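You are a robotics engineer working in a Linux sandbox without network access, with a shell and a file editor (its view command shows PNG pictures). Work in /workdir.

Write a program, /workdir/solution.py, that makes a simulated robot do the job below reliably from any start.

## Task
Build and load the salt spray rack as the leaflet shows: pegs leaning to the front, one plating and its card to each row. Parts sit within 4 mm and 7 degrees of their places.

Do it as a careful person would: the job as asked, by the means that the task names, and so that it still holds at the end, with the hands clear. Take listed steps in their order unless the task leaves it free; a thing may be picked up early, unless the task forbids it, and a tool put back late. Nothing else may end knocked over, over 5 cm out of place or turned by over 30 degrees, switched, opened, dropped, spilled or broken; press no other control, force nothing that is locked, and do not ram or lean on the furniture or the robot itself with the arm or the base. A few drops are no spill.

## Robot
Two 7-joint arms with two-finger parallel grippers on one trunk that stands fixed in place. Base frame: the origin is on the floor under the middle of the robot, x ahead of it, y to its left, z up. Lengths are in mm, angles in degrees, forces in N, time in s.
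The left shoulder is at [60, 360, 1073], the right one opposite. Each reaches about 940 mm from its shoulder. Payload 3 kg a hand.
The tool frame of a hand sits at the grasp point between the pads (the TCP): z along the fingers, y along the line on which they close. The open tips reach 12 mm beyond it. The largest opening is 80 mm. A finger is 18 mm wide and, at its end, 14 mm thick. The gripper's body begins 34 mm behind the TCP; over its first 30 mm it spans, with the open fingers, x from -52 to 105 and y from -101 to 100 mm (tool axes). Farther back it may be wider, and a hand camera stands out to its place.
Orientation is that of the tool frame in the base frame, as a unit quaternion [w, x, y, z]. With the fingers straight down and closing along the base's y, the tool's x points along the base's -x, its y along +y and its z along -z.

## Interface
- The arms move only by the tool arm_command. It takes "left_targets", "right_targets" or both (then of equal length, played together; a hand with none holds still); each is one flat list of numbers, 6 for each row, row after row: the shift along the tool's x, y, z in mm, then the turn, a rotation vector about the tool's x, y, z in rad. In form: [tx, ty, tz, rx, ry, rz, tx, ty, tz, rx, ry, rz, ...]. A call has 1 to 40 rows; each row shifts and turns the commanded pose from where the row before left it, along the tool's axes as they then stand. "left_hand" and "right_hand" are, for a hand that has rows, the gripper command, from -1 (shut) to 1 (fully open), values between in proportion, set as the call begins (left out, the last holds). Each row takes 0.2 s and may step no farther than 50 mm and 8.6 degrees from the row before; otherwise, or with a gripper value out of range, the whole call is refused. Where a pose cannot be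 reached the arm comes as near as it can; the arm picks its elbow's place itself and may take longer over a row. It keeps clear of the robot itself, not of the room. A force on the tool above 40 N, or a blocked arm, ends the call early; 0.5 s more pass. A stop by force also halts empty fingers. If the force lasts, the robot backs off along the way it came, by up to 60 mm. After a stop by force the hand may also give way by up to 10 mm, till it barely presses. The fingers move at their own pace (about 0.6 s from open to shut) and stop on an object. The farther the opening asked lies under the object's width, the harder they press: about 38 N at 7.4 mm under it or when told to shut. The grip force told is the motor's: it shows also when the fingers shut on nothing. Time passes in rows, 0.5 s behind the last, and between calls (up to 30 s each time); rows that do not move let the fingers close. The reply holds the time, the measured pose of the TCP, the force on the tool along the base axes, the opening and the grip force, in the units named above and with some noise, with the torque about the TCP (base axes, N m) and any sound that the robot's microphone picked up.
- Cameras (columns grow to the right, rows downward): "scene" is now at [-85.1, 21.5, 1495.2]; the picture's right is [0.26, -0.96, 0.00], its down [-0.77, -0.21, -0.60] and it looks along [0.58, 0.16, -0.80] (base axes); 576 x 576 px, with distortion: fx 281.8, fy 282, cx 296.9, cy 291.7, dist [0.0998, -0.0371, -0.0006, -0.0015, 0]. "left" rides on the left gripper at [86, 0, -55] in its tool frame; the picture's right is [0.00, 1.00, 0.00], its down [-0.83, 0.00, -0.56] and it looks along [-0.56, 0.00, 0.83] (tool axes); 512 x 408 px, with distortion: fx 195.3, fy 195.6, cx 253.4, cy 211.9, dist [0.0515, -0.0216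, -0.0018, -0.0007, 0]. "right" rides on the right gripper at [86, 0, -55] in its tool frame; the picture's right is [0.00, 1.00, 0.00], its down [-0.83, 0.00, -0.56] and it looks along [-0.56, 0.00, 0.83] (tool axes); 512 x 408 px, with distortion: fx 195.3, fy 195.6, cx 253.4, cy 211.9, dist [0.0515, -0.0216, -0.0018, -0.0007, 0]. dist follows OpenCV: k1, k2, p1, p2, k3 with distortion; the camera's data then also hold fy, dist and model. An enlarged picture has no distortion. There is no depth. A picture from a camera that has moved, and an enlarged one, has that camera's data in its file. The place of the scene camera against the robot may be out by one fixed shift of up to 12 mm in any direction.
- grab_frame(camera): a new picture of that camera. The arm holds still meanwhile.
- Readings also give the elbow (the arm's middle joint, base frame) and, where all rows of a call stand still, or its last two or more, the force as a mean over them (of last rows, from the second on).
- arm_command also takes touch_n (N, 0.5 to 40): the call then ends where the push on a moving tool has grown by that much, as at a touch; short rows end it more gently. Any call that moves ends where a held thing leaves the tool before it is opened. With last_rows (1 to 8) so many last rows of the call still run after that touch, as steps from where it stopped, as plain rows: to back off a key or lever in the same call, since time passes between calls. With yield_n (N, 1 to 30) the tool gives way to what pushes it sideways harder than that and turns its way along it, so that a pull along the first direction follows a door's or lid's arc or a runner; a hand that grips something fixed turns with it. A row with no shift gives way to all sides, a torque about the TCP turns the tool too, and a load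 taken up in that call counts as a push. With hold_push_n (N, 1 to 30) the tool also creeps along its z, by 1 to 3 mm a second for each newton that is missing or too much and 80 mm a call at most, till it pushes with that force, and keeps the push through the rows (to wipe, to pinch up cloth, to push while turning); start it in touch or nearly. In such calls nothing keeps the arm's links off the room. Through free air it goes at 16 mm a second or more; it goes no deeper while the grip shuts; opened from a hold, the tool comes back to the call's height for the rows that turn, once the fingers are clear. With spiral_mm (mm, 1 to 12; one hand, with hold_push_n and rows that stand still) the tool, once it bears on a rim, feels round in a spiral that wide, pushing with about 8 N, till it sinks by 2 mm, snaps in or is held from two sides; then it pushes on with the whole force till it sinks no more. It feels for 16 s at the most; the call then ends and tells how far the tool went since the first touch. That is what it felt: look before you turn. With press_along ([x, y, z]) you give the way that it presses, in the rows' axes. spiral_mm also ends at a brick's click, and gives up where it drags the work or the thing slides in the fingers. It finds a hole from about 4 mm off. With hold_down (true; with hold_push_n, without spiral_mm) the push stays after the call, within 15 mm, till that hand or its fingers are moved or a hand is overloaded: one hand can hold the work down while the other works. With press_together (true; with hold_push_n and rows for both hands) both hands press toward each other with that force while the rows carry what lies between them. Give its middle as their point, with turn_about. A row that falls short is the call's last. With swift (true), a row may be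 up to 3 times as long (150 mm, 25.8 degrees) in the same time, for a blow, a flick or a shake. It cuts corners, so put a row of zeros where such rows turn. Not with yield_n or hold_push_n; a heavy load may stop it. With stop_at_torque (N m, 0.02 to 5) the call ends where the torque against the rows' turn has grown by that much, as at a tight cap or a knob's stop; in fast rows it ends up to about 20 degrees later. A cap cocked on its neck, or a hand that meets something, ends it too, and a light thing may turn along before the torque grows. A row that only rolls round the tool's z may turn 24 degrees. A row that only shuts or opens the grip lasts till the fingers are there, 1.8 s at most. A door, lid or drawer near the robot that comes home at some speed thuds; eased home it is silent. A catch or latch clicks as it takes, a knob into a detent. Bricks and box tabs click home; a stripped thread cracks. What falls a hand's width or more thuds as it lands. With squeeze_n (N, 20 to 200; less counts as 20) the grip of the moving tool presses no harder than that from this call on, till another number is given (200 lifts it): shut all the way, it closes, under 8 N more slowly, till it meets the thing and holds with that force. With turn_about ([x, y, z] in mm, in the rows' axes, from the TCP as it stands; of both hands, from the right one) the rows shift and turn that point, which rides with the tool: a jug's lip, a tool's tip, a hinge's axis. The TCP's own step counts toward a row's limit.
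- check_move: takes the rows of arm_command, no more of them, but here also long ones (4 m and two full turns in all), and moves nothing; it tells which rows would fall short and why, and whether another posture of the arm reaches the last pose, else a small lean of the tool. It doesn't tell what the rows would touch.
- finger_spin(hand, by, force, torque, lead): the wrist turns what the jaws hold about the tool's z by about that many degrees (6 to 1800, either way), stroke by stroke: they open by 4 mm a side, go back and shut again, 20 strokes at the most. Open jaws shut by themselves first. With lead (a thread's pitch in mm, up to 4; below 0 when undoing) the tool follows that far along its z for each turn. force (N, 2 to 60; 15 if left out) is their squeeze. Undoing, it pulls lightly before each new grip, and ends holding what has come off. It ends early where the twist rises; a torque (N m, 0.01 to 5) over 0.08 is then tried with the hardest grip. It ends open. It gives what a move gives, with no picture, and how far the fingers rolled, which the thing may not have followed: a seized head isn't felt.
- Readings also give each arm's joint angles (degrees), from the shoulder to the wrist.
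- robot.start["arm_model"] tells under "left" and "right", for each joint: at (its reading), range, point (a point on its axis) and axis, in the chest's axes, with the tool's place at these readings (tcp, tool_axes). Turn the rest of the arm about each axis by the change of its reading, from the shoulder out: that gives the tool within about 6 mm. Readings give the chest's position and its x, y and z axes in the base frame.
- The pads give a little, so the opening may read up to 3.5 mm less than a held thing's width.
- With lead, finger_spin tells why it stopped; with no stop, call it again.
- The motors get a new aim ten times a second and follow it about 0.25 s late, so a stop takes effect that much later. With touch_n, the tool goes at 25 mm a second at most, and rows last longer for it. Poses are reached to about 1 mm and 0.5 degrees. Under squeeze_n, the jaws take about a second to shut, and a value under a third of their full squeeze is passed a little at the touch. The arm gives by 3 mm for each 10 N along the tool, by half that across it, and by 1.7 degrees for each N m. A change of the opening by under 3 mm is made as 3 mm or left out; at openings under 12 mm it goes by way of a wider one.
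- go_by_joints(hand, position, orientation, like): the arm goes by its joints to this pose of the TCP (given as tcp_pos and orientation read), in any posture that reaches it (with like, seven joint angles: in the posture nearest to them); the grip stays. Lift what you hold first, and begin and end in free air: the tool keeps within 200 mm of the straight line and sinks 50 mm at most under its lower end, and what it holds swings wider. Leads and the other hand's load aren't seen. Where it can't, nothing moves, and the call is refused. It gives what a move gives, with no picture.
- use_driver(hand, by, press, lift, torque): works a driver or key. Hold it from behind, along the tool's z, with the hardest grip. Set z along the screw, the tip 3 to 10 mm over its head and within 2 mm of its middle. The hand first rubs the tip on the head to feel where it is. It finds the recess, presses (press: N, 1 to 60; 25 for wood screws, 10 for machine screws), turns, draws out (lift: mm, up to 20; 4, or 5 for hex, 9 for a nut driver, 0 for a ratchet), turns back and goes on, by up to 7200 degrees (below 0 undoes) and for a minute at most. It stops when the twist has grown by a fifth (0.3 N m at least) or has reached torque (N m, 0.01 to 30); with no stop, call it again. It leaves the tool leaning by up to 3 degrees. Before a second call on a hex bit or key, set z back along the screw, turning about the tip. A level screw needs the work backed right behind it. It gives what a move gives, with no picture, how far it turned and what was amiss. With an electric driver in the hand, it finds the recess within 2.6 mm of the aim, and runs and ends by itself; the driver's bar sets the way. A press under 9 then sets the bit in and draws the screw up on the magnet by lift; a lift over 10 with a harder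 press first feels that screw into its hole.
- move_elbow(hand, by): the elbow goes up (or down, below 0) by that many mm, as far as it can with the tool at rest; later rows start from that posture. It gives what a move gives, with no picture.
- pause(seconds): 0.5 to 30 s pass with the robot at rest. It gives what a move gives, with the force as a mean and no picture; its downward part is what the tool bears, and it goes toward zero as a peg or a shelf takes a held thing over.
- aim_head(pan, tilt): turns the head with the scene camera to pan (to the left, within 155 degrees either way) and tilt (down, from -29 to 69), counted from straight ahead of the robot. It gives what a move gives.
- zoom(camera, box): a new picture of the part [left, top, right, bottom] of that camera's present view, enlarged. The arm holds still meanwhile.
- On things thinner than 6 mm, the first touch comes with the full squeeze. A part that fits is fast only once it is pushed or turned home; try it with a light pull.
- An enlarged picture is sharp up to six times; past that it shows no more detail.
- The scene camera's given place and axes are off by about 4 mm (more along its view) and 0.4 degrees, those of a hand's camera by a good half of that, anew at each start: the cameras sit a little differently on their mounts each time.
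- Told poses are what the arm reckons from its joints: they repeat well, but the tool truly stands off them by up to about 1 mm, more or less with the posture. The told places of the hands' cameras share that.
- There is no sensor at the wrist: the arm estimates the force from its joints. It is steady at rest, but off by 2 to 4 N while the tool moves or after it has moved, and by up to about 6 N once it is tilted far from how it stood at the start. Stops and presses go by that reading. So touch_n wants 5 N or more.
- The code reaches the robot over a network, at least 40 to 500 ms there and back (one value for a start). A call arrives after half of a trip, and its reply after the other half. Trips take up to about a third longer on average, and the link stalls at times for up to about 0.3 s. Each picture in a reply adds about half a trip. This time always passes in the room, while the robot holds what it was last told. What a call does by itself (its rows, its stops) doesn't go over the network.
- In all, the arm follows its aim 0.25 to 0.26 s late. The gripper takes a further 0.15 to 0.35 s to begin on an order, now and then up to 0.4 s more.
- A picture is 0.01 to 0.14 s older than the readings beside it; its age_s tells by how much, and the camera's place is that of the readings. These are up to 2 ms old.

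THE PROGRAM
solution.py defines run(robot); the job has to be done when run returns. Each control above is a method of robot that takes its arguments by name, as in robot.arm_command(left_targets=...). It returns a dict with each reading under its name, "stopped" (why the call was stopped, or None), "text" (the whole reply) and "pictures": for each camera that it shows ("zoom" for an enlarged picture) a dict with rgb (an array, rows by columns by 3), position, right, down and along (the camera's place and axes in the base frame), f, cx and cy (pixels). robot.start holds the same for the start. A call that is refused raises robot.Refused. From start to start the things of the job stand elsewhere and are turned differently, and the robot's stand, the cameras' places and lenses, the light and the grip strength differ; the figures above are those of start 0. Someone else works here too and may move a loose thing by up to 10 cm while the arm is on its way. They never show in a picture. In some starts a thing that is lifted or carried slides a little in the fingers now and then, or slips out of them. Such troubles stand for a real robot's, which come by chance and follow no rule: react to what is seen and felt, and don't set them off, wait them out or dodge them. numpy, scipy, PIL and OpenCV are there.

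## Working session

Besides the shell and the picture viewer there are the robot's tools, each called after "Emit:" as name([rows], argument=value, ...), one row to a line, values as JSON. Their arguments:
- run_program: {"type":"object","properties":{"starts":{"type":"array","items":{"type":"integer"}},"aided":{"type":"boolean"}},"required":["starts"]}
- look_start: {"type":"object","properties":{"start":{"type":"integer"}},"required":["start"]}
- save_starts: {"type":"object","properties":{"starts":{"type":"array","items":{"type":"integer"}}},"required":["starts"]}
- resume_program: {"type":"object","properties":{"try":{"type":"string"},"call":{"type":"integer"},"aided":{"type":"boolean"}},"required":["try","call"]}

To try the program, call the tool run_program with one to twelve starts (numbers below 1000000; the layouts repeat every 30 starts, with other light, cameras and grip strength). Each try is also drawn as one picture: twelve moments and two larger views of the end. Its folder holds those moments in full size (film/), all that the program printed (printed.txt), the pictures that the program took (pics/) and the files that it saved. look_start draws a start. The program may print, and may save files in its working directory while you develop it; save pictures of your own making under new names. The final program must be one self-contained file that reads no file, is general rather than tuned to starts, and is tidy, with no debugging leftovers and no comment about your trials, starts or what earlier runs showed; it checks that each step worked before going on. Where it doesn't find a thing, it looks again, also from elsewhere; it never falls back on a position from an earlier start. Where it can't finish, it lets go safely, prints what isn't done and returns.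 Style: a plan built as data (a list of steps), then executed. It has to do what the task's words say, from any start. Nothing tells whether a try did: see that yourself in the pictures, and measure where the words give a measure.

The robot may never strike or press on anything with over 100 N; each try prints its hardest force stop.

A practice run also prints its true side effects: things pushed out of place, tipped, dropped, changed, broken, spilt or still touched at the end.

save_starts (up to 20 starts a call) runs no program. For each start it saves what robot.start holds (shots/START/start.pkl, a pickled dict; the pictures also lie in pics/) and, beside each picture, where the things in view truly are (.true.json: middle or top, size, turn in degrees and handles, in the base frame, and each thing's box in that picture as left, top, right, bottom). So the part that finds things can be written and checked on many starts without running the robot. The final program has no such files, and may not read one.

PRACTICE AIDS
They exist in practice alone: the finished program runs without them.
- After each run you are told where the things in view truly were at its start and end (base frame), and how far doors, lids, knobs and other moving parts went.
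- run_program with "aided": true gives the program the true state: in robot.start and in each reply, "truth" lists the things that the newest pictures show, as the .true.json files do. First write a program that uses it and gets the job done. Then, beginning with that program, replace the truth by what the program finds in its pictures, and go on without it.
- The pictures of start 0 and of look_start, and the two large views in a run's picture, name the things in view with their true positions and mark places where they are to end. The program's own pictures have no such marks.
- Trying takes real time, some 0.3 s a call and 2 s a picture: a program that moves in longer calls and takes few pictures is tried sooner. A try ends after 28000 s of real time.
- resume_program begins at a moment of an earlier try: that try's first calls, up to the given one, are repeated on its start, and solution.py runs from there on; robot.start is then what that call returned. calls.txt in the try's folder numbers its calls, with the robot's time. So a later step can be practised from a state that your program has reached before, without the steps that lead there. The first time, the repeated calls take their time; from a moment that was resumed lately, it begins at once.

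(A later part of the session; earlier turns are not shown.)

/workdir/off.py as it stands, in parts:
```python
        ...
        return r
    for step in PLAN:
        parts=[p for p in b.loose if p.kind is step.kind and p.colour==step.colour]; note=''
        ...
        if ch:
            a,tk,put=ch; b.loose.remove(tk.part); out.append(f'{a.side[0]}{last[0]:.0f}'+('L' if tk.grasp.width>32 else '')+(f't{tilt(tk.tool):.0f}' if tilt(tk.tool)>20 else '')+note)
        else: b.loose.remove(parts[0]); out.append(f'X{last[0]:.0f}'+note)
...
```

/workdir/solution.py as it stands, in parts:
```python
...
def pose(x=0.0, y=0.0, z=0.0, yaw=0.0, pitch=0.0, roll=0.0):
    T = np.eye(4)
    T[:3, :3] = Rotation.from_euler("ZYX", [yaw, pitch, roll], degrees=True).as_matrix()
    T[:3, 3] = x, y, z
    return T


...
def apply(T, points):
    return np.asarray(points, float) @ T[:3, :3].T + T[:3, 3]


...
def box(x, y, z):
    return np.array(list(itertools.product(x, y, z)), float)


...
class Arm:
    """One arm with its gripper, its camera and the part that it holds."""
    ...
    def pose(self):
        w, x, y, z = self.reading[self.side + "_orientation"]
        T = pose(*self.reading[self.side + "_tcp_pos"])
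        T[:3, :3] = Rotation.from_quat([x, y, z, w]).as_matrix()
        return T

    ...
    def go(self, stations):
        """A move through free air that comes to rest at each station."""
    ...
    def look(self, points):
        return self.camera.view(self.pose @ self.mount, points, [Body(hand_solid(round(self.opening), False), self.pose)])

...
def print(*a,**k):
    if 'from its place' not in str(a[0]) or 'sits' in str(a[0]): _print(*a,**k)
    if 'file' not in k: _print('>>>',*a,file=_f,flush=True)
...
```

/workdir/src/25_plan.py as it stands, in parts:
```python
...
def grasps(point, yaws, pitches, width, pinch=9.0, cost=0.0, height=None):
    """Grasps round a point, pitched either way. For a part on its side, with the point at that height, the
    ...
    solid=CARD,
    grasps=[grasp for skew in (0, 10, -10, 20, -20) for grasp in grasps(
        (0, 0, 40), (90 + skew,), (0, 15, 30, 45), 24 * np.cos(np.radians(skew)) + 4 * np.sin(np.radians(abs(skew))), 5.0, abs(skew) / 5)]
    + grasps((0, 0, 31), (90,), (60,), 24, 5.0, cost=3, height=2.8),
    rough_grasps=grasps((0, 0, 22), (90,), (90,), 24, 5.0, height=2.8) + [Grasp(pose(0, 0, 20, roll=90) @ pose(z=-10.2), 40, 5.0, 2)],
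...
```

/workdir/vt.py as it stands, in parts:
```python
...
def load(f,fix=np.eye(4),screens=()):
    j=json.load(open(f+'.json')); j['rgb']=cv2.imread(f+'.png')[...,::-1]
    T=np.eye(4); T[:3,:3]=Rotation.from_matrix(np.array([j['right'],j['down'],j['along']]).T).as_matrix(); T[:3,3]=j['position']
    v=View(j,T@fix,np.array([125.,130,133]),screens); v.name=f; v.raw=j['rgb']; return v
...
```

Emit:
run_program(starts=[1,5,8,9])

```text
start 1: the program ran to its end; ended at 581 s after 484 calls; force stops 0; side effects: none; picture: runs/016_start1/film.png
truly, at the start (base frame, mm): grey rack base middle [599.0, 284.0, 761.0], turned -85.0 degrees; stepped rack end middle [465.0, 341.0, 790.0], turned 5.0 degrees; stepped rack end middle [463.0, 166.0, 790.0], turned -4.0 degrees; peg bar middle [559.0, 471.0, 768.0], turned -1.0 degrees; silver test nut middle [536.0, -17.0, 768.0], turned -93.0 degrees; silver test nut middle [486.0, -15.0, 768.0], turned -93.0 degrees; silver test nut middle [481.0, -111.0, 768.0], turned -93.0 degrees; silver test nut middle [586.0, -20.0, 768.0], turned -93.0 degrees; blue lot card middle [759.0, -116.0, 775.0], turned -106.0 degrees; peg bar middle [612.0, 521.0, 768.0], turned 4.0 degrees; gold test nut middle [581.0, -116.0, 768.0], turned -93.0 degrees; gold test nut middle [531.0, -113.0, 768.0], turned -93.0 degrees; gold test nut middle [633.0, -70.0, 768.0], turned -93.0 degrees; gold test nut middle [583.0, -68.0, 768.0], turned -93.0 degrees; red lot card middle [786.0, -20.0, 775.0], turned -106.0 degrees; peg bar middle [553.0, 613.0, 768.0], turned -4.0 degrees
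truly, at the end (base frame, mm): grey rack base middle [599.0, 284.0, 761.0], turned -85.0 degrees; stepped rack end middle [607.0, 180.0, 800.0], turned -85.0 degrees; stepped rack end middle [591.0, 389.0, 800.0], turned -85.0 degrees; peg bar middle [649.0, 289.0, 846.0], turned -85.0 degrees; silver test nut middle [542.0, 319.0, 819.0], turned -86.0 degrees; silver test nut middle [539.0, 357.0, 818.0], turned -85.0 degrees; silver test nut middle [548.0, 243.0, 819.0], turned -86.0 degrees; silver test nut middle [545.0, 281.0, 818.0], turned -86.0 degrees; blue lot card middle [555.0, 204.0, 829.0], turned -86.0 degrees; peg bar middle [599.0, 285.0, 826.0], turned -85.0 degrees; gold test nut middle [598.0, 246.0, 839.0], turned -85.0 degrees; gold test nut middle [594.0, 285.0, 839.0], turned -85.0 degrees; gold test nut middle [591.0, 323.0, 839.0], turned -85.0 degrees; gold test nut middle [588.0, 361.0, 838.0], turned -86.0 degrees; red lot card middle [605.0, 208.0, 849.0], turned -85.0 degrees; peg bar middle [549.0, 281.0, 806.0], turned -86.0 degrees
silver nut 4: the part is not where it was seen
green card: the part is not where it was seen
not done: []
real 748 s

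start 5: the program ran to its end; ended at 595 s after 474 calls; force stops 0; side effects: none; picture: runs/016_start5/film.png
truly, at the start (base frame, mm): grey rack base middle [443.0, 208.0, 761.0], turned -86.0 degrees; stepped rack end middle [286.0, 294.0, 790.0], turned 1.0 degrees; stepped rack end middle [308.0, 109.0, 790.0], turned -2.0 degrees; peg bar middle [409.0, 405.0, 768.0], turned -1.0 degrees; silver test nut middle [370.0, -56.0, 768.0], turned -86.0 degrees; silver test nut middle [320.0, -59.0, 768.0], turned -86.0 degrees; silver test nut middle [326.0, -154.0, 768.0], turned -86.0 degrees; silver test nut middle [419.0, -52.0, 768.0], turned -86.0 degrees; blue lot card middle [620.0, -164.0, 775.0], turned -103.0 degrees; peg bar middle [498.0, 462.0, 768.0], turned 1.0 degrees; gold test nut middle [425.0, -148.0, 768.0], turned -86.0 degrees; gold test nut middle [375.0, -151.0, 768.0], turned -86.0 degrees; gold test nut middle [472.0, -97.0, 768.0], turned -86.0 degrees; gold test nut middle [422.0, -100.0, 768.0], turned -86.0 degrees; red lot card middle [642.0, -67.0, 775.0], turned -103.0 degrees; peg bar middle [394.0, 513.0, 768.0], turned 177.0 degrees
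truly, at the end (base frame, mm): grey rack base middle [443.0, 208.0, 761.0], turned -86.0 degrees; stepped rack end middle [435.0, 314.0, 800.0], turned -86.0 degrees; stepped rack end middle [450.0, 104.0, 800.0], turned -86.0 degrees; peg bar middle [493.0, 213.0, 846.0], turned -86.0 degrees; silver test nut middle [386.0, 243.0, 818.0], turned -86.0 degrees; silver test nut middle [389.0, 206.0, 819.0], turned -86.0 degrees; silver test nut middle [391.0, 169.0, 819.0], turned -86.0 degrees; silver test nut middle [383.0, 281.0, 818.0], turned -27.0 degrees; blue lot card middle [398.0, 128.0, 829.0], turned -86.0 degrees; peg bar middle [393.0, 206.0, 806.0], turned -86.0 degrees; gold test nut middle [436.0, 248.0, 839.0], turned -86.0 degrees; gold test nut middle [441.0, 172.0, 839.0], turned -87.0 degrees; gold test nut middle [438.0, 210.0, 838.0], turned -86.0 degrees; gold test nut middle [432.0, 285.0, 838.0], turned -27.0 degrees; red lot card middle [448.0, 132.0, 849.0], turned -86.0 degrees; peg bar middle [442.0, 210.0, 826.0], turned -86.0 degrees
not done: []
real 792 s

start 8: the program ran to its end; ended at 812 s after 610 calls; force stops 0; side effects: sr card1 on the floor; picture: runs/016_start8/film.png
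truly, at the start (base frame, mm): grey rack base middle [442.0, 232.0, 761.0], turned -86.0 degrees; stepped rack end middle [295.0, 302.0, 790.0], turned -7.0 degrees; stepped rack end middle [309.0, 128.0, 790.0], turned 0.0 degrees; peg bar middle [418.0, 420.0, 768.0], turned -1.0 degrees; silver test nut middle [373.0, -43.0, 768.0], turned -82.0 degrees; silver test nut middle [324.0, -50.0, 768.0], turned -82.0 degrees; silver test nut middle [337.0, -145.0, 768.0], turned -82.0 degrees; silver test nut middle [423.0, -36.0, 768.0], turned -82.0 degrees; blue lot card middle [639.0, -192.0, 775.0], turned -81.0 degrees; peg bar middle [425.0, 468.0, 768.0], turned 0.0 degrees; gold test nut middle [436.0, -132.0, 768.0], turned -82.0 degrees; gold test nut middle [386.0, -138.0, 768.0], turned -82.0 degrees; gold test nut middle [479.0, -77.0, 768.0], turned -82.0 degrees; gold test nut middle [429.0, -84.0, 768.0], turned -82.0 degrees; red lot card middle [623.0, -94.0, 775.0], turned -81.0 degrees; peg bar middle [446.0, 518.0, 768.0], turned -175.0 degrees
truly, at the end (base frame, mm): grey rack base middle [442.0, 232.0, 761.0], turned -86.0 degrees; stepped rack end middle [434.0, 336.0, 800.0], turned -86.0 degrees; stepped rack end middle [450.0, 127.0, 800.0], turned -86.0 degrees; peg bar middle [492.0, 236.0, 846.0], turned -86.0 degrees; silver test nut middle [385.0, 266.0, 818.0], turned -86.0 degrees; silver test nut middle [388.0, 228.0, 818.0], turned -86.0 degrees; silver test nut middle [391.0, 190.0, 818.0], turned -86.0 degrees; silver test nut middle [382.0, 304.0, 818.0], turned -27.0 degrees; blue lot card middle [398.0, 151.0, 829.0], turned -86.0 degrees; peg bar middle [392.0, 228.0, 806.0], turned -86.0 degrees; gold test nut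 middle [435.0, 270.0, 838.0], turned -86.0 degrees; gold test nut middle [442.0, 194.0, 839.0], turned -86.0 degrees; gold test nut middle [438.0, 232.0, 839.0], turned -86.0 degrees; gold test nut middle [432.0, 307.0, 838.0], turned -26.0 degrees; red lot card middle [417.0, -103.0, 2.0], turned -64.0 degrees; peg bar middle [442.0, 232.0, 826.0], turned -86.0 degrees
left end: the part does not go home
red card: the part slipped out of the fingers
red card: no such part is in sight
red card: no such part is in sight
blue card: the part does not go home
not done: ['red card']
real 959 s

start 9: the program ran to its end; ended at 742 s after 518 calls; force stops 0; side effects: none; picture: runs/016_start9/film.png
truly, at the start (base frame, mm): grey rack base middle [443.0, 269.0, 761.0], turned -90.0 degrees; stepped rack end middle [291.0, 327.0, 790.0], turned -5.0 degrees; stepped rack end middle [289.0, 149.0, 790.0], turned -6.0 degrees; peg bar middle [434.0, 460.0, 768.0], turned 7.0 degrees; silver test nut middle [383.0, -7.0, 768.0], turned -86.0 degrees; silver test nut middle [333.0, -10.0, 768.0], turned -86.0 degrees; silver test nut middle [339.0, -106.0, 768.0], turned -86.0 degrees; silver test nut middle [433.0, -4.0, 768.0], turned -86.0 degrees; blue lot card middle [583.0, -138.0, 775.0], turned -98.0 degrees; peg bar middle [417.0, 529.0, 768.0], turned -3.0 degrees; gold test nut middle [439.0, -99.0, 768.0], turned -86.0 degrees; gold test nut middle [389.0, -103.0, 768.0], turned -86.0 degrees; gold test nut middle [486.0, -48.0, 768.0], turned -86.0 degrees; gold test nut middle [436.0, -52.0, 768.0], turned -86.0 degrees; red lot card middle [598.0, -39.0, 775.0], turned -98.0 degrees; peg bar middle [395.0, 600.0, 768.0], turned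 12.0 degrees
truly, at the end (base frame, mm): grey rack base middle [443.0, 269.0, 761.0], turned -90.0 degrees; stepped rack end middle [443.0, 374.0, 800.0], turned -90.0 degrees; stepped rack end middle [442.0, 164.0, 800.0], turned -90.0 degrees; peg bar middle [493.0, 270.0, 846.0], turned -90.0 degrees; silver test nut middle [388.0, 308.0, 818.0], turned -90.0 degrees; silver test nut middle [388.0, 269.0, 818.0], turned -90.0 degrees; silver test nut middle [388.0, 231.0, 818.0], turned -91.0 degrees; silver test nut middle [389.0, 345.0, 818.0], turned -31.0 degrees; blue lot card middle [392.0, 191.0, 829.0], turned -91.0 degrees; peg bar middle [393.0, 269.0, 806.0], turned -90.0 degrees; gold test nut middle [438.0, 270.0, 839.0], turned -90.0 degrees; gold test nut middle [438.0, 232.0, 839.0], turned -90.0 degrees; gold test nut middle [438.0, 308.0, 838.0], turned -150.0 degrees; gold test nut middle [438.0, 346.0, 838.0], turned -32.0 degrees; red lot card middle [442.0, 192.0, 849.0], turned -91.0 degrees; peg bar middle [442.0, 270.0, 826.0], turned -90.0 degrees
black nut 4: the part slipped out of the fingers
silver nut 3: the part is not where it was seen
not done: []
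real 885 s
```

```bash
cd /workdir && L=runs/016_start8/log.txt; grep -n ">>>" $L | cut -c1-120; n=$(grep -n "red card: the part slipped" $L | cut -d: -f1); sed -n "$((n-42)),$((n+12))p" $L | cut -c1-230
```

```text
67:>>> right end: 0.3 mm and 0.2 degrees from its place
109:>>> left end: the part does not go home
131:>>> left end: 1.1 mm and 0.3 degrees from its place
162:>>> front bar: 0.8 mm and 0.1 degrees from its place
192:>>> middle bar: 0.7 mm and 0.1 degrees from its place
224:>>> back bar: 0.9 mm and 0.1 degrees from its place
255:>>> black nut 1: 1.2 mm and 0.3 degrees from its place
285:>>> black nut 2: 1.0 mm and 0.3 degrees from its place
315:>>> black nut 3: 1.3 mm and 0.3 degrees from its place
344:>>> black nut 4: 1.2 mm and 0.7 degrees from its place
373:>>> gold nut 1: 0.7 mm and 0.5 degrees from its place
403:>>> gold nut 2: 1.1 mm and 0.4 degrees from its place
432:>>> gold nut 3: 0.9 mm and 0.3 degrees from its place
461:>>> gold nut 4: 0.6 mm and 0.5 degrees from its place
490:>>> silver nut 1: 0.6 mm and 0.5 degrees from its place
520:>>> silver nut 2: 1.1 mm and 0.5 degrees from its place
549:>>> silver nut 3: 1.2 mm and 0.5 degrees from its place
578:>>> silver nut 4: 0.5 mm and 0.5 degrees from its place
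609:>>> green card: 0.6 mm and 0.6 degrees from its place
622:>>> red card: the part slipped out of the fingers
661:>>> red card: no such part is in sight
687:>>> red card: no such part is in sight
729:>>> blue card: the part does not go home
751:>>> blue card: 0.5 mm and 0.3 degrees from its place
753:>>> not done: ['red card']
   costs [15.5 16.1 16.3 16.4 16.6]
   to_seat left [ 629.9 -141.8  794.7 -172.7   15.   180. ] tilt 15 w 24.0 cramp 1.2 -> [ 496.5  159.3  889.  -175.9   15.   180. ] tilt 15 w 24.0 cramp 6.8 2.7s
560s l seize/travel/go 18 [ 630.6 -141.7  859.7] err [-0.7  0.1  0.1 -0.1 -0.2 -0.1] w 22.5 0.0 F [-0.8, 0.5, 0.2] q [43, 48, 0, 81, -17, 43, 62] 
561s l take/seize/grip 1 [ 630.7 -141.6  859.8] err [-0.1  0.1 -0.1  0.1  0.  -0. ] w 30.6 0.0 F [-0.8, 0.5, 0.2] q [43, 48, 0, 81, -17, 43, 62] 
  fit#264 sight card [-0.  -0.5 -0.4 -0.  -0.   2.2] sup 1.00 f 980
  colour green 0.97
565s l take/seize/feel 14 [ 629.8 -142.   794.8] err [-0.1  0.4 -0.5 -0.  -0.1  0.3] w 30.6 0.2 F [-1.0, 0.5, -0.4] q [44, 55, -2, 79, -17, 39, 65] 
  fit#265 sight card [ 0.2  0.   0.5 -0.   0.  -0.1] sup 0.98 f 783
  colour green 0.91
567s l take/seize/grip 1 [ 629.8 -141.9  794.7] err [ 0.   0.1  0.1 -0.2 -0.  -0.4] w 23.4 21.7 F [-1.0, 0.6, 1.2] q [44, 55, -2, 78, -17, 39, 66] 
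568s l fetch/take/go 2 [ 630.2 -142.3  829.5] err [-0.3 -0.4  0.3  0.  -0.   0. ] w 23.4 21.3 F [-0.8, 0.9, -0.9] q [44, 51, -1, 80, -17, 41, 65] 
573s l insert/travel/go 16 [498.  160.1 939.8] err [-1.6  0.7  0.7  0.1  0.3  0.2] w 23.4 21.0 F [0.1, 1.0, -0.1] q [36, -3, -12, 148, -20, 23, 46] 
  fit#266 check_hold card [-0.   0.1 -0.  -0.1 -0.   0. ] sup 0.84 f 711
  fit#267 check_hold card [-0.   0.1 -0.1 -0.1 -0.8  0. ] sup 0.99 f 711
  fit#268 check_hold card [ 0.4  0.1 -0.3 -0.1 -1.4  0. ] sup 0.98 f 711
  fit#269 check_hold card [ 0.5  0.  -0.4 -0.1 -1.5  0.3] sup 0.99 f 711
  fit#270 aim bar [ 0.6  0.1 -0.3  0.1 -0.   0.2] sup 0.92 f 278
576s l see_through/insert/feel 8 [496.8 159.5 910.2] err [-0.   0.1 -0.4  0.1 -0.3 -0. ] w 23.4 21.4 F [-0.9, -0.3, -0.2] q [35, 1, -12, 149, -23, 18, 50] 
  fit#271 check_hold card [-0.1  0.1 -0.  -0.1 -0.1  0. ] sup 0.94 f 711
  fit#272 check_hold card [-0.   0.1 -0.1 -0.1 -0.8  0. ] sup 1.00 f 711
  fit#273 check_hold card [ 0.5  0.1 -0.4 -0.1 -1.5  0. ] sup 0.99 f 711
  fit#274 check_hold card [ 1.9  0.3 -1.7 -3.3 12.  -2.7] sup 0.85 f 711
  fit#275 aim bar [ 0.4 -0.2 -0.5  0.   0.  -0.1] sup 0.90 f 194
580s l see_through/insert/feel 10 [497.7 159.  888.8] err [-0.7 -0.2 -1.1  0.2  0.2 -0.2] w 23.4 21.8 F [-0.3, 0.9, 3.8] q [35, 5, -12, 148, -24, 14, 50] 
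581s l insert/release/grip 1 [497.9 158.9 886.8] err [ 0.3 -0.1  2.  -0.5  0.1  0.1] w 30.3 0.0 F [-1.1, 0.6, 1.0] q [35, 5, -12, 148, -24, 15, 51] 
582s l insert/release/go 3 [497.1 158.8 937. ] err [ 0.7 -0.  -0.4  0.1  0.   0.1] w 30.3 0.0 F [0.9, 1.3, -0.4] q [35, -3, -11, 148, -21, 23, 47] 
  fit#276 measure bar [-0.2 -0.1 -0.4  0.1  0.   0.1] sup 0.94 f 337
  fit#277 measure card [ 0.4 -0.3 -0.3 -0.3  0.5 -0.1] sup 0.89 f 337
  colour green 0.92
>>> green card: 0.6 mm and 0.6 degrees from its place
   stand_shift None 0.1s
   costs [14.  17.6 18.2 18.5 20.4]
   to_seat left [ 621.5  -92.5  794.8 -149.3   15.  -180. ] tilt 15 w 23.9 cramp 0.5 -> [ 447.6  155.6  869.  -155.8   15.  -180. ] tilt 15 w 23.9 cramp 3.7 2.1s
588s l seize/travel/go 15 [620.5 -92.4 860.7] err [ 0.5  0.6 -1.1  0.1  0.   0. ] w 30.3 0.1 F [-0.6, 0.2, -0.4] q [44, 43, -4, 89, -17, 45, 84] 
  fit#278 sight card [-0.4  0.3 -0.8  0.  -0.  -1.4] sup 0.99 f 899
  colour red 0.97
592s l take/seize/feel 14 [621.3 -92.9 794.5] err [-0.  -0.7 -0.5  0.  -0.1  0.1] w 30.3 0.0 F [-0.4, 1.2, 0.2] q [44, 50, -4, 87, -18, 40, 84] 
  fit#279 sight card [ 0.7 -0.3  0.8 -0.   0.   0.5] sup 0.99 f 723
  colour red 0.93
594s l take/seize/grip 1 [621.4 -92.5 793.8] err [-0.1  0.3  0.7 -0.1 -0.   0. ] w 23.1 23.0 F [-0.2, 1.7, 0.0] q [44, 50, -4, 87, -18, 40, 84] 
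595s l fetch/take/go 2 [621.  -92.4 829.3] err [ 0.2  0.3 -0.6  0.1  0.  -0. ] w 23.1 22.4 F [-0.1, 1.2, 0.0] q [44, 46, -4, 88, -17, 42, 83] 
599s l insert/travel/go 15 [402.7 155.2 919.7] err [ 39.2  18.  -10.6   0.1   0.3  -0. ] w 16.8 0.0 F [-1.0, -0.2, -0.3] q [42, -12, -11, 159, -33, 27, 84] stopped in row 13 (left hand): the held thing left the tool; the commanded
>>> red card: the part slipped out of the fingers
601s l overlook/travel/go 5 [487.4 152.2 974.6] err [ 0.1 -0.5 -0.6 -0.1  0.   0.1] w 19.8 0.0 F [-0.6, 0.5, -0.9] q [49, -5, -23, 140, -3, 45, 28] 
603s l recover/overlook/grip 1 [487.4 152.4 974.2] err [ 0.   0.2  0.4  0.  -0.   0. ] w 80.1 0.1 F [-0.7, 0.5, -1.4] q [49, -5, -23, 140, -3, 45, 28] 
  fit#280 measure bar [ 0.3 -0.1  0.1  0.1 -0.1  0. ] sup 0.87 f 501
  fit#281 measure card [-1.7 -0.5 -0.4  1.8 -1.1  0.5] sup 0.58 f 501
  colour red 0.00
610s l overlook/travel/go 26 [424.9 158.6 952.6] err [-0.  -0.1  0.5 -0.1 -0.1 -0.2] w 80.1 0.0 F [-0.4, -0.2, -0.8] q [61, -18, -34, 158, -37, 28, -122] 
  fit#282 measure bar [ 0.3 -0.2 -0.1  0.1 -0.   0.1] sup 0.87 f 563
  fit#283 measure card [ 1.5 -0.7 -1.  -0.8  1.2  0.2] sup 0.74 f 563
  colour red 0.00
613s l overlook/travel/go 8 [503.3 259.6 929.4] err [-0.3  0.2 -0.7  0.2  0.1 -0. ] w 80.1 0.1 F [-0.6, 0.2, 0.3] q [63, -4, -50, 145, -5, 38, -118] 
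616s l overlook/travel/go 8 [399.7 249.7 959.4] err [ 0.2 -0.1  0.9 -0.2 -0.1 -0. ] w 80.1 0.0 F [0.3, -0.7, -1.1] q [51, -22, -29, 156, -30, 54, -45] 
  hunt#284 card red [] 0.4s
```

```bash
cd /workdir && ls runs/016_start8 | grep -v '^f[0-9]' | head -30; ls runs/016_start8/film; grep -n -E "^ *(4[6-9][0-9]) " runs/016_start8/calls.txt | sed -n 1,3p | cut -c1-300; grep -E "59[0-9]\.[0-9]|60[0-3]\.[0-9]" runs/016_start8/calls.txt | cut -c1-260 | head -20; sed -n 100,112p runs/016_start8/log.txt | cut -c1-250
```

```text
calls.txt
film
film.png
h004.pkl
h284.pkl
h285.pkl
h286.pkl
h287.pkl
h288.pkl
h289.pkl
h290.pkl
h291.pkl
h292.pkl
h293.pkl
h294.pkl
h295.pkl
log.txt
pics
printed.txt
solution.py
00_0s.png
01_26s.png
02_80s.png
03_104s.png
04_139s.png
05_199s.png
06_248s.png
07_344s.png
08_431s.png
09_534s.png
10_734s.png
11_812s.png
460:460 626.8 s check_move
461:461 630.9 s arm_command
462:462 632.3 s arm_command
428 592.2 s arm_command
429 592.4 s zoom
430 593.8 s arm_command
431 594.9 s arm_command
432 595.4 s check_move
433 598.8 s arm_command
434 599.0 s check_move
435 599.3 s check_move
436 601.1 s arm_command
437 602.8 s arm_command
438 603.0 s zoom
439 603.5 s check_move
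440 603.8 s check_move
147s r see_through/insert/feel 9 [449.7 338.  822. ] err [-3.5 -0.4 -7.1 -0.2  0.1 -0.4] w 18.0 29.6 F [-0.3, -0.3, 0.4] q [83, 62, -27, 70, -6, 38, 72] stopped in row 9 (right hand): the force on the tool changed by as much as was asked; the command
148s r see_through/insert/feel 3 [450.7 338.5 835.7] err [-0.8 -0.  -0.2  0.1  0.   0.2] w 18.0 29.8 F [0.7, 0.3, -2.2] q [83, 61, -28, 71, -6, 40, 72] 
  fit#36 check_hold end [-0.  -0.  -0.   0.   0.   0.2] sup 0.97 f 184
  fit#37 check_hold end [-0.  -0.   0.   0.   0.1  0.2] sup 0.97 f 184
  fit#38 check_hold end [-0.1 -0.  -0.7  0.  -0.5  0.2] sup 0.97 f 184
  fit#39 check_hold end [-0.  -0.2  0.   0.1  0.   0.3] sup 0.96 f 184
  fit#40 aim base [ 0.4 -0.4  1.9 -0.2 -0.1  0.1] sup 0.74 f 184
152s r see_through/insert/feel 9 [449.9 338.1 822.5] err [-3.6  0.  -7.7  0.2  0.4 -0. ] w 18.0 29.6 F [-2.0, -0.1, -0.7] q [83, 62, -27, 70, -6, 39, 72] stopped in row 9 (right hand): the force on the tool changed by as much as was asked; the comman
153s r see_through/insert/feel 3 [451.4 337.6 835.6] err [-0.9 -0.6 -0.1 -0.1 -0.6  0.3] w 18.0 30.0 F [0.5, -0.3, -0.4] q [83, 61, -28, 71, -7, 39, 72] 
>>> left end: the part does not go home
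155s r see_through/recover/feel 3 [451.  337.4 875.8] err [ 0.3 -0.2 -0.4 -0.   0.  -0. ] w 18.0 29.8 F [-0.8, 1.4, -2.4] q [84, 57, -28, 73, -7, 41, 71] 
158s r overlook/travel/go 8 [ 424.   230.3 1094.4] err [-0.5  0.1  0.3 -0.   0.2 -0.2] w 18.0 29.9 F [-2.5, -0.5, -2.6] q [72, 27, -18, 79, 8, 76, 54] 
  fit#41 find_rack base [ 1.4 -0.8 -0.5 -0.  -0.   0.3] sup 0.84 f 270
```

View /workdir/runs/016_start8/film.png

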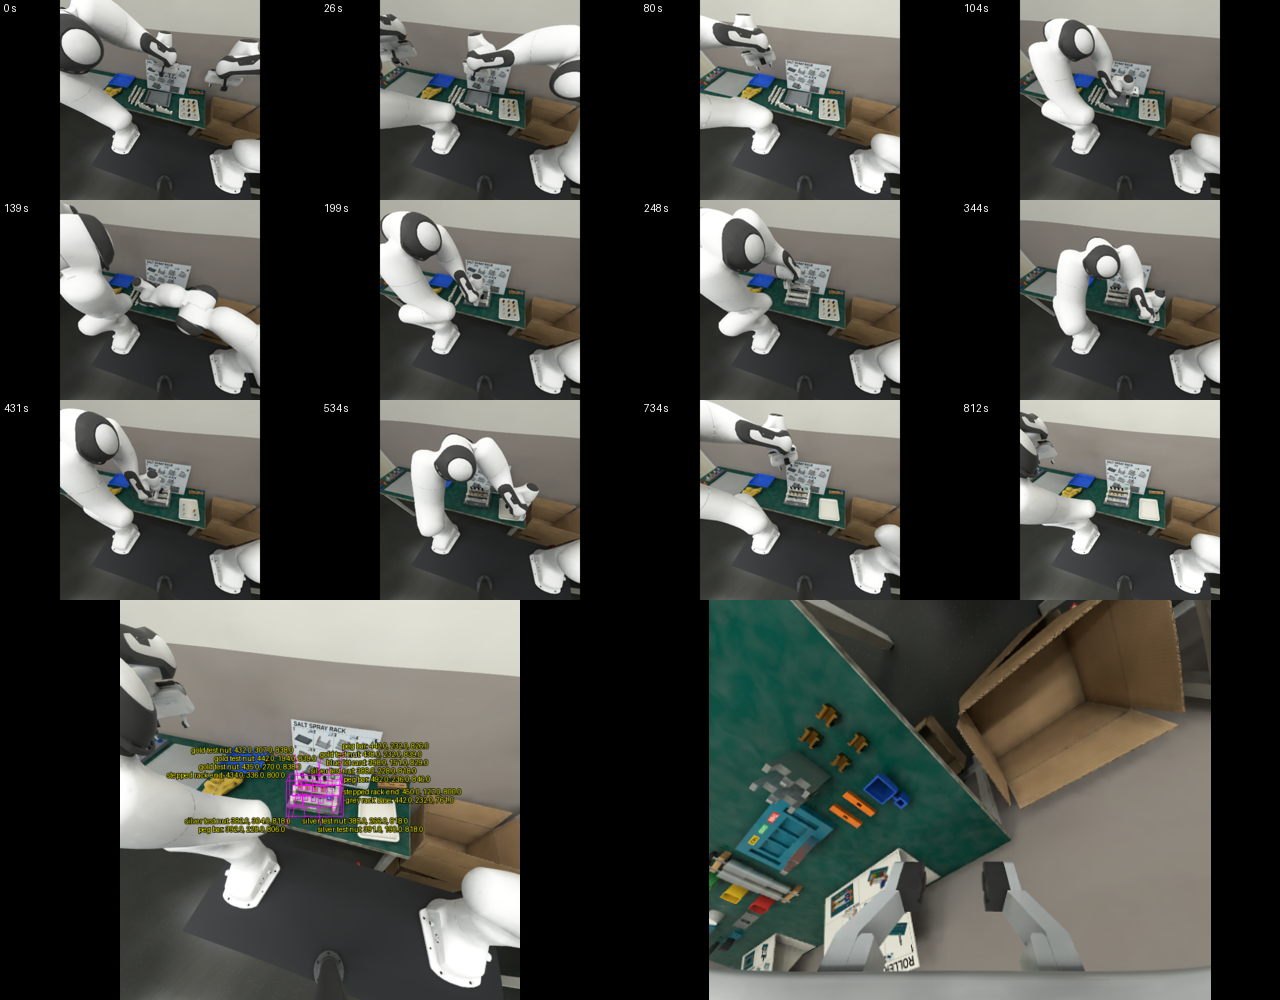

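```bash
cd /workdir && cat > exp3.py <<'EOF'

def run(robot):
    a=Arm(robot,'left'); out=[]
    for i in range(10):
        v=a.look(apply(a.pose,box((-25,25),(-30,30),(-15,45))))
        cv2.imwrite(f'c{i}.jpg',np.clip(v.rgb[...,::-1]*1.2,0,255).astype(np.uint8))
        try:
            a.reading=robot.pause(seconds=1.0 if i<6 else 5)
        except Exception as e: print(e)
        out.append((round(a.reading['time'],1),a.opening,a.reading['left_gripper_force'],a.reading['stopped']))
    print(out)
EOF
cat src/*.py exp3.py > solution.py
```

```text
(no output)
```

Emit:
resume_program(try="016_start8", call=431)

```text
start 8: the program crashed; ended at 595 s after 0 calls; force stops 0; side effects: sr card1 is still touched; picture: runs/017_start8/film.png
truly, at the start (base frame, mm): grey rack base middle [442.0, 232.0, 761.0], turned -86.0 degrees; stepped rack end middle [295.0, 302.0, 790.0], turned -7.0 degrees; stepped rack end middle [309.0, 128.0, 790.0], turned 0.0 degrees; peg bar middle [418.0, 420.0, 768.0], turned -1.0 degrees; silver test nut middle [373.0, -43.0, 768.0], turned -82.0 degrees; silver test nut middle [324.0, -50.0, 768.0], turned -82.0 degrees; silver test nut middle [337.0, -145.0, 768.0], turned -82.0 degrees; silver test nut middle [423.0, -36.0, 768.0], turned -82.0 degrees; blue lot card middle [639.0, -192.0, 775.0], turned -81.0 degrees; peg bar middle [425.0, 468.0, 768.0], turned 0.0 degrees; gold test nut middle [436.0, -132.0, 768.0], turned -82.0 degrees; gold test nut middle [386.0, -138.0, 768.0], turned -82.0 degrees; gold test nut middle [479.0, -77.0, 768.0], turned -82.0 degrees; gold test nut middle [429.0, -84.0, 768.0], turned -82.0 degrees; red lot card middle [623.0, -94.0, 775.0], turned -81.0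 degrees; peg bar middle [446.0, 518.0, 768.0], turned -175.0 degrees
truly, at the end (base frame, mm): grey rack base middle [442.0, 232.0, 761.0], turned -86.0 degrees; stepped rack end middle [434.0, 336.0, 800.0], turned -86.0 degrees; stepped rack end middle [450.0, 127.0, 800.0], turned -86.0 degrees; peg bar middle [492.0, 236.0, 846.0], turned -86.0 degrees; silver test nut middle [385.0, 266.0, 819.0], turned -86.0 degrees; silver test nut middle [388.0, 228.0, 819.0], turned -86.0 degrees; silver test nut middle [391.0, 190.0, 819.0], turned -86.0 degrees; silver test nut middle [382.0, 304.0, 819.0], turned -27.0 degrees; blue lot card middle [638.0, -191.0, 775.0], turned -81.0 degrees; peg bar middle [393.0, 228.0, 806.0], turned -86.0 degrees; gold test nut middle [435.0, 270.0, 838.0], turned -86.0 degrees; gold test nut middle [442.0, 194.0, 839.0], turned -86.0 degrees; gold test nut middle [438.0, 232.0, 839.0], turned -86.0 degrees; gold test nut middle [432.0, 307.0, 838.0], turned -26.0 degrees; red lot card middle [622.0, -93.0, 811.0], turned -81.0 degrees; peg bar middle [442.0, 232.0, 826.0], turned -86.0 degrees
Traceback (most recent call last):
  File "solution.py", line 1510, in run
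    a=Arm(robot,'left'); out=[]
  File "solution.py", line 707, in __init__
    self.camera = Camera(robot, side)
                  ~~~~~~^^^^^^^^^^^^^
  File "solution.py", line 680, in __init__
    self.robot, self.name, self.data = robot, name, robot.start["pictures"][name]
                                                    ~~~~~~~~~~~~~~~~~~~~~~~^^^^^^
KeyError: 'left'
```

```bash
cd /workdir && cat > mkres.py <<'EOF'
# prints a preamble that gives a resumed run the cameras' data of a start
import sys,pickle,numpy as np
s=pickle.load(open(f'shots/{sys.argv[1]}/start.pkl','rb'))
P={c:{k:(np.asarray(v).tolist() if k not in('model',) else v) for k,v in p.items() if k in('position','right','down','along','f','cx','cy','dist')}|{'shape':p['rgb'].shape} for c,p in s['pictures'].items()}
R={k:np.asarray(s[k]).tolist() for k in s if k.endswith(('tcp_pos','orientation','width'))}
print(f'''
_P={P!r}
for p in _P.values(): p['rgb']=np.zeros(p['shape'],np.uint8)
class _Start:
    def __init__(s,robot): s.start={R!r}|dict(pictures=_P); s._r=robot
    def __getattr__(s,k): return getattr(s._r,k)
''')
EOF
sed -i "s/a=Arm(robot,'left'); out=\[\]/a=Arm(_Start(robot),'left'); a.reading=robot.start; out=[]/" exp3.py; (cat src/*.py; python3 mkres.py 8; cat exp3.py) > solution.py; python3 -m py_compile solution.py
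```

```text
(no output)
```

Emit:
resume_program(try="016_start8", call=431)

```text
start 8: the program ran to its end; ended at 631 s after 20 calls; force stops 0; side effects: sr card1 is still touched; picture: runs/018_start8/film.png
truly, at the start (base frame, mm): grey rack base middle [442.0, 232.0, 761.0], turned -86.0 degrees; stepped rack end middle [295.0, 302.0, 790.0], turned -7.0 degrees; stepped rack end middle [309.0, 128.0, 790.0], turned 0.0 degrees; peg bar middle [418.0, 420.0, 768.0], turned -1.0 degrees; silver test nut middle [373.0, -43.0, 768.0], turned -82.0 degrees; silver test nut middle [324.0, -50.0, 768.0], turned -82.0 degrees; silver test nut middle [337.0, -145.0, 768.0], turned -82.0 degrees; silver test nut middle [423.0, -36.0, 768.0], turned -82.0 degrees; blue lot card middle [639.0, -192.0, 775.0], turned -81.0 degrees; peg bar middle [425.0, 468.0, 768.0], turned 0.0 degrees; gold test nut middle [436.0, -132.0, 768.0], turned -82.0 degrees; gold test nut middle [386.0, -138.0, 768.0], turned -82.0 degrees; gold test nut middle [479.0, -77.0, 768.0], turned -82.0 degrees; gold test nut middle [429.0, -84.0, 768.0], turned -82.0 degrees; red lot card middle [623.0, -94.0, 775.0], turned -81.0 degrees; peg bar middle [446.0, 518.0, 768.0], turned -175.0 degrees
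truly, at the end (base frame, mm): grey rack base middle [442.0, 232.0, 761.0], turned -86.0 degrees; stepped rack end middle [434.0, 336.0, 800.0], turned -86.0 degrees; stepped rack end middle [450.0, 127.0, 800.0], turned -86.0 degrees; peg bar middle [492.0, 236.0, 846.0], turned -86.0 degrees; silver test nut middle [385.0, 266.0, 819.0], turned -86.0 degrees; silver test nut middle [388.0, 228.0, 819.0], turned -86.0 degrees; silver test nut middle [391.0, 190.0, 819.0], turned -86.0 degrees; silver test nut middle [382.0, 304.0, 819.0], turned -27.0 degrees; blue lot card middle [638.0, -191.0, 775.0], turned -81.0 degrees; peg bar middle [393.0, 228.0, 806.0], turned -86.0 degrees; gold test nut middle [435.0, 270.0, 838.0], turned -86.0 degrees; gold test nut middle [442.0, 194.0, 839.0], turned -86.0 degrees; gold test nut middle [438.0, 232.0, 839.0], turned -86.0 degrees; gold test nut middle [432.0, 307.0, 838.0], turned -26.0 degrees; red lot card middle [622.0, -93.0, 810.0], turned -81.0 degrees; peg bar middle [442.0, 232.0, 826.0], turned -86.0 degrees
[(596.9, 23.1, 22.2, None), (598.9, 23.1, 22.4, None), (600.9, 23.1, 22.9, None), (602.8, 23.1, 22.9, None), (604.8, 23.1, 22.7, None), (606.8, 23.1, 22.5, None), (612.7, 22.8, 22.2, None), (618.6, 22.8, 22.1, None), (624.6, 22.8, 22.1, None), (630.5, 22.8, 22.3, None)]
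```

```bash
cd /workdir && cat > exp3.py <<'EOF'

def run(robot):
    a=Arm(_Start(robot),'left'); a.reading=robot.start; out=[]
    s=pose(z=15)@a.pose; t=pose(447.6,155.6,920,-155.8,15,180)
    for i in range(4):
      for route in ([pose(-60)@s,pose(-60)@t,t],[pose(-60)@t,pose(-60)@s,s]):
        try: a.go(route)
        except Setback as e: print(i,e,a.pose[:3,3]); return
        out.append((round(a.reading['time'],1),a.opening))
    print(out)
EOF
(cat src/*.py; python3 mkres.py 8; cat exp3.py) > solution.py; python3 -m py_compile solution.py; grep -h "to_seat" runs/016_*/log.txt | grep -E "w 2[34]\.[0-9] .*-> .* 8[4-8]" | grep -v "w 24.0" | cut -c1-200; grep -h "stand_shift" runs/016_*/log.txt; for s in 1 5 9; do grep -h ">>>" runs/016_start$s/log.txt | grep -E "bar|end|card" | cut -c5-50 | tr '\n' ';'; echo; done
```

```text
   to_seat right [ 746.7  -17.1  795.5 -172.7   15.   180. ] tilt 15 w 24.3 cramp 0.3 -> [ 605.1  207.7  869.  -165.4   15.   180. ] tilt 15 w 24.3 cramp 5.2 1.7s
   to_seat left [ 599.8  -79.   794.8 -161.    30.   180. ] tilt 30 w 23.9 cramp 0.1 -> [ 448.5  131.7  869.  -156.    30.  -180. ] tilt 30 w 23.9 cramp 4.8 2.0s
   to_seat left [ 621.5  -92.5  794.8 -149.3   15.  -180. ] tilt 15 w 23.9 cramp 0.5 -> [ 447.6  155.6  869.  -155.8   15.  -180. ] tilt 15 w 23.9 cramp 3.7 2.1s
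   to_seat right [ 598.6  -39.1  795.1 -166.7   15.   180. ] tilt 15 w 23.9 cramp 0.0 -> [ 441.9  192.8  869.  -160.3   15.  -180. ] tilt 15 w 23.9 cramp 3.7 1.4s
   stand_shift [  0. -24.   0.  -0.   0.   0.] 0.9s
   stand_shift None 0.0s
   stand_shift [ -26.7 -201.9    0.    16.7    0.    -0. ] 4.2s
   stand_shift None 0.0s
   stand_shift [-12. -24.   0.  -0.   0.  -0.] 1.0s
   stand_shift [ -35.8 -193.6    0.1   18.7    0.    -0. ] 10.8s
   stand_shift None 0.0s
   stand_shift None 0.0s
   stand_shift None 0.1s
   stand_shift None 0.0s
   stand_shift None 0.0s
   stand_shift None 0.1s
   stand_shift None 0.0s
right end: 1.0 mm and 0.2 degrees from its pla;left end: 0.5 mm and 0.3 degrees from its plac;front bar: 0.9 mm and 0.3 degrees from its pla;middle bar: 0.8 mm and 0.2 degrees from its pl;back bar: 0.9 mm and 0.3 degrees from its plac;green card: the part is not where it was seen;green card: 1.7 mm and 0.7 degrees from its pl;red card: 0.4 mm and 0.5 degrees from its plac;blue card: 1.8 mm and 1.5 degrees from its pla;
right end: 0.3 mm and 0.1 degrees from its pla;left end: 0.6 mm and 0.1 degrees from its plac;front bar: 1.1 mm and 0.3 degrees from its pla;middle bar: 0.6 mm and 0.2 degrees from its pl;back bar: 0.5 mm and 0.1 degrees from its plac;green card: 0.5 mm and 0.6 degrees from its pl;red card: 0.7 mm and 0.3 degrees from its plac;blue card: 0.4 mm and 0.3 degrees from its pla;
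right end: 0.6 mm and 0.2 degrees from its pla;left end: 0.4 mm and 0.2 degrees from its plac;front bar: 0.8 mm and 0.3 degrees from its pla;middle bar: 1.0 mm and 0.2 degrees from its pl;back bar: 0.9 mm and 0.2 degrees from its plac;green card: 0.2 mm and 0.4 degrees from its pl;red card: 0.5 mm and 0.9 degrees from its plac;blue card: 0.4 mm and 0.4 degrees from its pla;
```

Emit:
resume_program(try="016_start8", call=431)

```text
start 8: the program ran to its end; ended at 609 s after 4 calls; force stops 0; side effects: none; picture: runs/019_start8/film.png
truly, at the start (base frame, mm): grey rack base middle [442.0, 232.0, 761.0], turned -86.0 degrees; stepped rack end middle [295.0, 302.0, 790.0], turned -7.0 degrees; stepped rack end middle [309.0, 128.0, 790.0], turned 0.0 degrees; peg bar middle [418.0, 420.0, 768.0], turned -1.0 degrees; silver test nut middle [373.0, -43.0, 768.0], turned -82.0 degrees; silver test nut middle [324.0, -50.0, 768.0], turned -82.0 degrees; silver test nut middle [337.0, -145.0, 768.0], turned -82.0 degrees; silver test nut middle [423.0, -36.0, 768.0], turned -82.0 degrees; blue lot card middle [639.0, -192.0, 775.0], turned -81.0 degrees; peg bar middle [425.0, 468.0, 768.0], turned 0.0 degrees; gold test nut middle [436.0, -132.0, 768.0], turned -82.0 degrees; gold test nut middle [386.0, -138.0, 768.0], turned -82.0 degrees; gold test nut middle [479.0, -77.0, 768.0], turned -82.0 degrees; gold test nut middle [429.0, -84.0, 768.0], turned -82.0 degrees; red lot card middle [623.0, -94.0, 775.0], turned -81.0 degrees; peg bar middle [446.0, 518.0, 768.0], turned -175.0 degrees
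truly, at the end (base frame, mm): grey rack base middle [442.0, 232.0, 761.0], turned -86.0 degrees; stepped rack end middle [434.0, 336.0, 800.0], turned -86.0 degrees; stepped rack end middle [450.0, 127.0, 800.0], turned -86.0 degrees; peg bar middle [492.0, 236.0, 846.0], turned -86.0 degrees; silver test nut middle [385.0, 266.0, 819.0], turned -86.0 degrees; silver test nut middle [388.0, 228.0, 819.0], turned -86.0 degrees; silver test nut middle [391.0, 190.0, 819.0], turned -86.0 degrees; silver test nut middle [382.0, 304.0, 819.0], turned -27.0 degrees; blue lot card middle [638.0, -191.0, 775.0], turned -81.0 degrees; peg bar middle [393.0, 228.0, 806.0], turned -86.0 degrees; gold test nut middle [435.0, 270.0, 838.0], turned -86.0 degrees; gold test nut middle [442.0, 194.0, 839.0], turned -86.0 degrees; gold test nut middle [438.0, 232.0, 839.0], turned -86.0 degrees; gold test nut middle [432.0, 307.0, 838.0], turned -26.0 degrees; red lot card middle [545.0, 5.0, 752.0], turned -42.0 degrees; peg bar middle [442.0, 232.0, 826.0], turned -86.0 degrees
1 stopped in row 10 (left hand): the held thing left the tool; the commanded pose is now the measured one [517.8 -29.9 863.9]
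```

```bash
cd /workdir && grep -E " 56[6-9]\.[0-9]" runs/016_start8/calls.txt; sed -i 's/t=pose(447.6,155.6,920,-155.8,15,180)/t=pose(447.6,155.6,940,-175.8,15,180)/; s/range(4)/range(8)/' exp3.py; (cat src/*.py; python3 mkres.py 8; cat exp3.py) > solution.py
```

```text
411 567.1 s arm_command
412 568.2 s arm_command
413 568.7 s check_move
```

Emit:
resume_program(try="016_start8", call=412)

```text
start 8: the program ran to its end; ended at 634 s after 16 calls; force stops 0; side effects: sr card2 is still touched; picture: runs/020_start8/film.png
truly, at the start (base frame, mm): grey rack base middle [442.0, 232.0, 761.0], turned -86.0 degrees; stepped rack end middle [295.0, 302.0, 790.0], turned -7.0 degrees; stepped rack end middle [309.0, 128.0, 790.0], turned 0.0 degrees; peg bar middle [418.0, 420.0, 768.0], turned -1.0 degrees; silver test nut middle [373.0, -43.0, 768.0], turned -82.0 degrees; silver test nut middle [324.0, -50.0, 768.0], turned -82.0 degrees; silver test nut middle [337.0, -145.0, 768.0], turned -82.0 degrees; silver test nut middle [423.0, -36.0, 768.0], turned -82.0 degrees; blue lot card middle [639.0, -192.0, 775.0], turned -81.0 degrees; peg bar middle [425.0, 468.0, 768.0], turned 0.0 degrees; gold test nut middle [436.0, -132.0, 768.0], turned -82.0 degrees; gold test nut middle [386.0, -138.0, 768.0], turned -82.0 degrees; gold test nut middle [479.0, -77.0, 768.0], turned -82.0 degrees; gold test nut middle [429.0, -84.0, 768.0], turned -82.0 degrees; red lot card middle [623.0, -94.0, 775.0], turned -81.0 degrees; peg bar middle [446.0, 518.0, 768.0], turned -175.0 degrees
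truly, at the end (base frame, mm): grey rack base middle [442.0, 232.0, 761.0], turned -86.0 degrees; stepped rack end middle [434.0, 336.0, 800.0], turned -86.0 degrees; stepped rack end middle [450.0, 127.0, 800.0], turned -86.0 degrees; peg bar middle [492.0, 236.0, 846.0], turned -86.0 degrees; silver test nut middle [385.0, 266.0, 819.0], turned -86.0 degrees; silver test nut middle [388.0, 228.0, 819.0], turned -86.0 degrees; silver test nut middle [391.0, 190.0, 819.0], turned -86.0 degrees; silver test nut middle [382.0, 304.0, 819.0], turned -27.0 degrees; blue lot card middle [639.0, -192.0, 775.0], turned -81.0 degrees; peg bar middle [393.0, 228.0, 806.0], turned -86.0 degrees; gold test nut middle [435.0, 270.0, 838.0], turned -86.0 degrees; gold test nut middle [442.0, 194.0, 839.0], turned -86.0 degrees; gold test nut middle [438.0, 232.0, 839.0], turned -86.0 degrees; gold test nut middle [432.0, 307.0, 838.0], turned -26.0 degrees; red lot card middle [622.0, -93.0, 775.0], turned -81.0 degrees; peg bar middle [442.0, 232.0, 826.0], turned -86.0 degrees
[(572.3, 23.4), (576.4, 23.4), (580.5, 23.4), (584.6, 23.4), (588.7, 23.4), (592.8, 23.4), (596.9, 23.4), (601.0, 23.4), (605.0, 23.4), (609.1, 23.4), (613.2, 23.4), (617.3, 23.4), (621.4, 23.4), (625.5, 23.1), (629.6, 23.1), (633.7, 23.1)]
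```

```bash
cd /workdir && python3 - <<'EOF'
s=open('src/25_plan.py').read()
a=s.index("    grasps=[grasp for skew in"); b=s.index("    + grasps((0, 0, 31), (90,), (60,)")
s=s[:a]+"    grasps=grasps((0, 0, 40), (90,), (0, 15, 30, 45), 24, 5.0) "+s[b+4:]
open('src/25_plan.py','w').write(s)
EOF
grep -n -A4 "^CARDS" src/25_plan.py; sed -e 's/for step in PLAN:/for step in PLAN:\n        if step.kind is not CARDS:\n            b.loose.remove([p for p in b.loose if p.kind is step.kind and p.colour==step.colour][0]); b.rack[step.name]=Part(step.kind.solid,j.goal(step),step.colour,step.kind); continue/' -e "s/{last\[0\]:.0f}'+('L'/{last[0]:.0f}({tk.cramp:.0f},{put.cramp:.0f})'+('L'/" off.py > off3.py; (python3 off3.py $(seq 0 14) > o1.txt &  python3 off3.py $(seq 15 29) > o2.txt; wait); cat o1.txt o2.txt
```

```text
71:CARDS = Kind(
72-    solid=CARD,
73-    grasps=grasps((0, 0, 40), (90,), (0, 15, 30, 45), 24, 5.0) + grasps((0, 0, 31), (90,), (60,), 24, 5.0, cost=3, height=2.8),
74-    rough_grasps=grasps((0, 0, 22), (90,), (90,), 24, 5.0, height=2.8) + [Grasp(pose(0, 0, 20, roll=90) @ pose(z=-10.2), 40, 5.0, 2)],
75-    symmetries=[pose(), pose(yaw=180)], rests=resting((5, 0, 0), (2, 0, -90)), yaws=(-180, 0), lean=None, depth=13)
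0 r13(1,5) l11(0,5) r12(0,5) 1s
1 r19(1,6)t30S-12,-24,0 l15(1,7)S-35,-12,18 r14(0,5) 2s
2 l17(2,6)t30 l11(0,5)S-24,-24,0 r12(0,5) 1s
3 r15(1,7) r15(0,6)t30S-35,-0,18 r12(0,5) 2s
4 r13(1,5) r12(0,5)S-24,-24,0 r12(0,5) 2s
5 r12(1,5)S-0,-24,0 l14(0,6)t30S-35,-12,18 r11(0,5) 3s
6 r12(1,5) r12(1,5) r11(0,5) 1s
7 l12(1,5) l10(0,5) l12(0,5) 1s
8 r12(1,5) l13(0,7)S-0,-0,18 r18(0,5)t45 1s
9 r11(1,5) r10(0,5)S0,-12,0 r11(0,5) 1s
10 r12(1,5) r16(3,7) r11(0,5) 1s
11 r16(1,7) r12(0,5) r17(0,6)t30 1s
12 l15(1,6)t30 l16(1,6)t30 r12(0,5) 1s
13 r14(1,5)S0,-24,0 l18(7,5) r12(0,5) 1s
14 r15(1,7) r12(0,5) r12(0,5) 1s
15 l11(1,5) l10(0,5) l11(0,5) 1s
16 r14(1,5) r13(0,7)S-12,-0,9 r11(0,5) 1s
17 r12(1,5) l11(0,5) r12(0,5) 1s
18 r12(1,5) r11(0,5) r11(0,5) 1s
19 r12(1,5) l10(0,5) r12(0,5) 1s
20 r12(1,5) r11(0,5)S0,-12,0 r12(0,5) 1s
21 r16(1,5) l13(0,7)S-35,0,18 r11(0,5) 2s
22 r17(3,7) l15(0,6)t30 r15(0,7) 1s
23 r14(4,5) l12(0,7)S-24,-12,18 r11(0,5) 2s
24 r13(1,5) r11(0,5) r15(0,7) 1s
25 r12(1,5) r27(16,5)S-12,-35,0 r11(0,5) 2s
26 r12(1,5)S-12,-12,0 r13(0,7)S-24,-24,18 r14(0,7) 2s
27 r16(1,6)t30 r15(0,5)S-35,0,9 r12(0,5) 2s
28 r15(1,7) l12(0,5)S-24,-12,18 r17(0,6)t30 2s
29 r12(1,5) r11(0,5) r11(0,5) 1s
```

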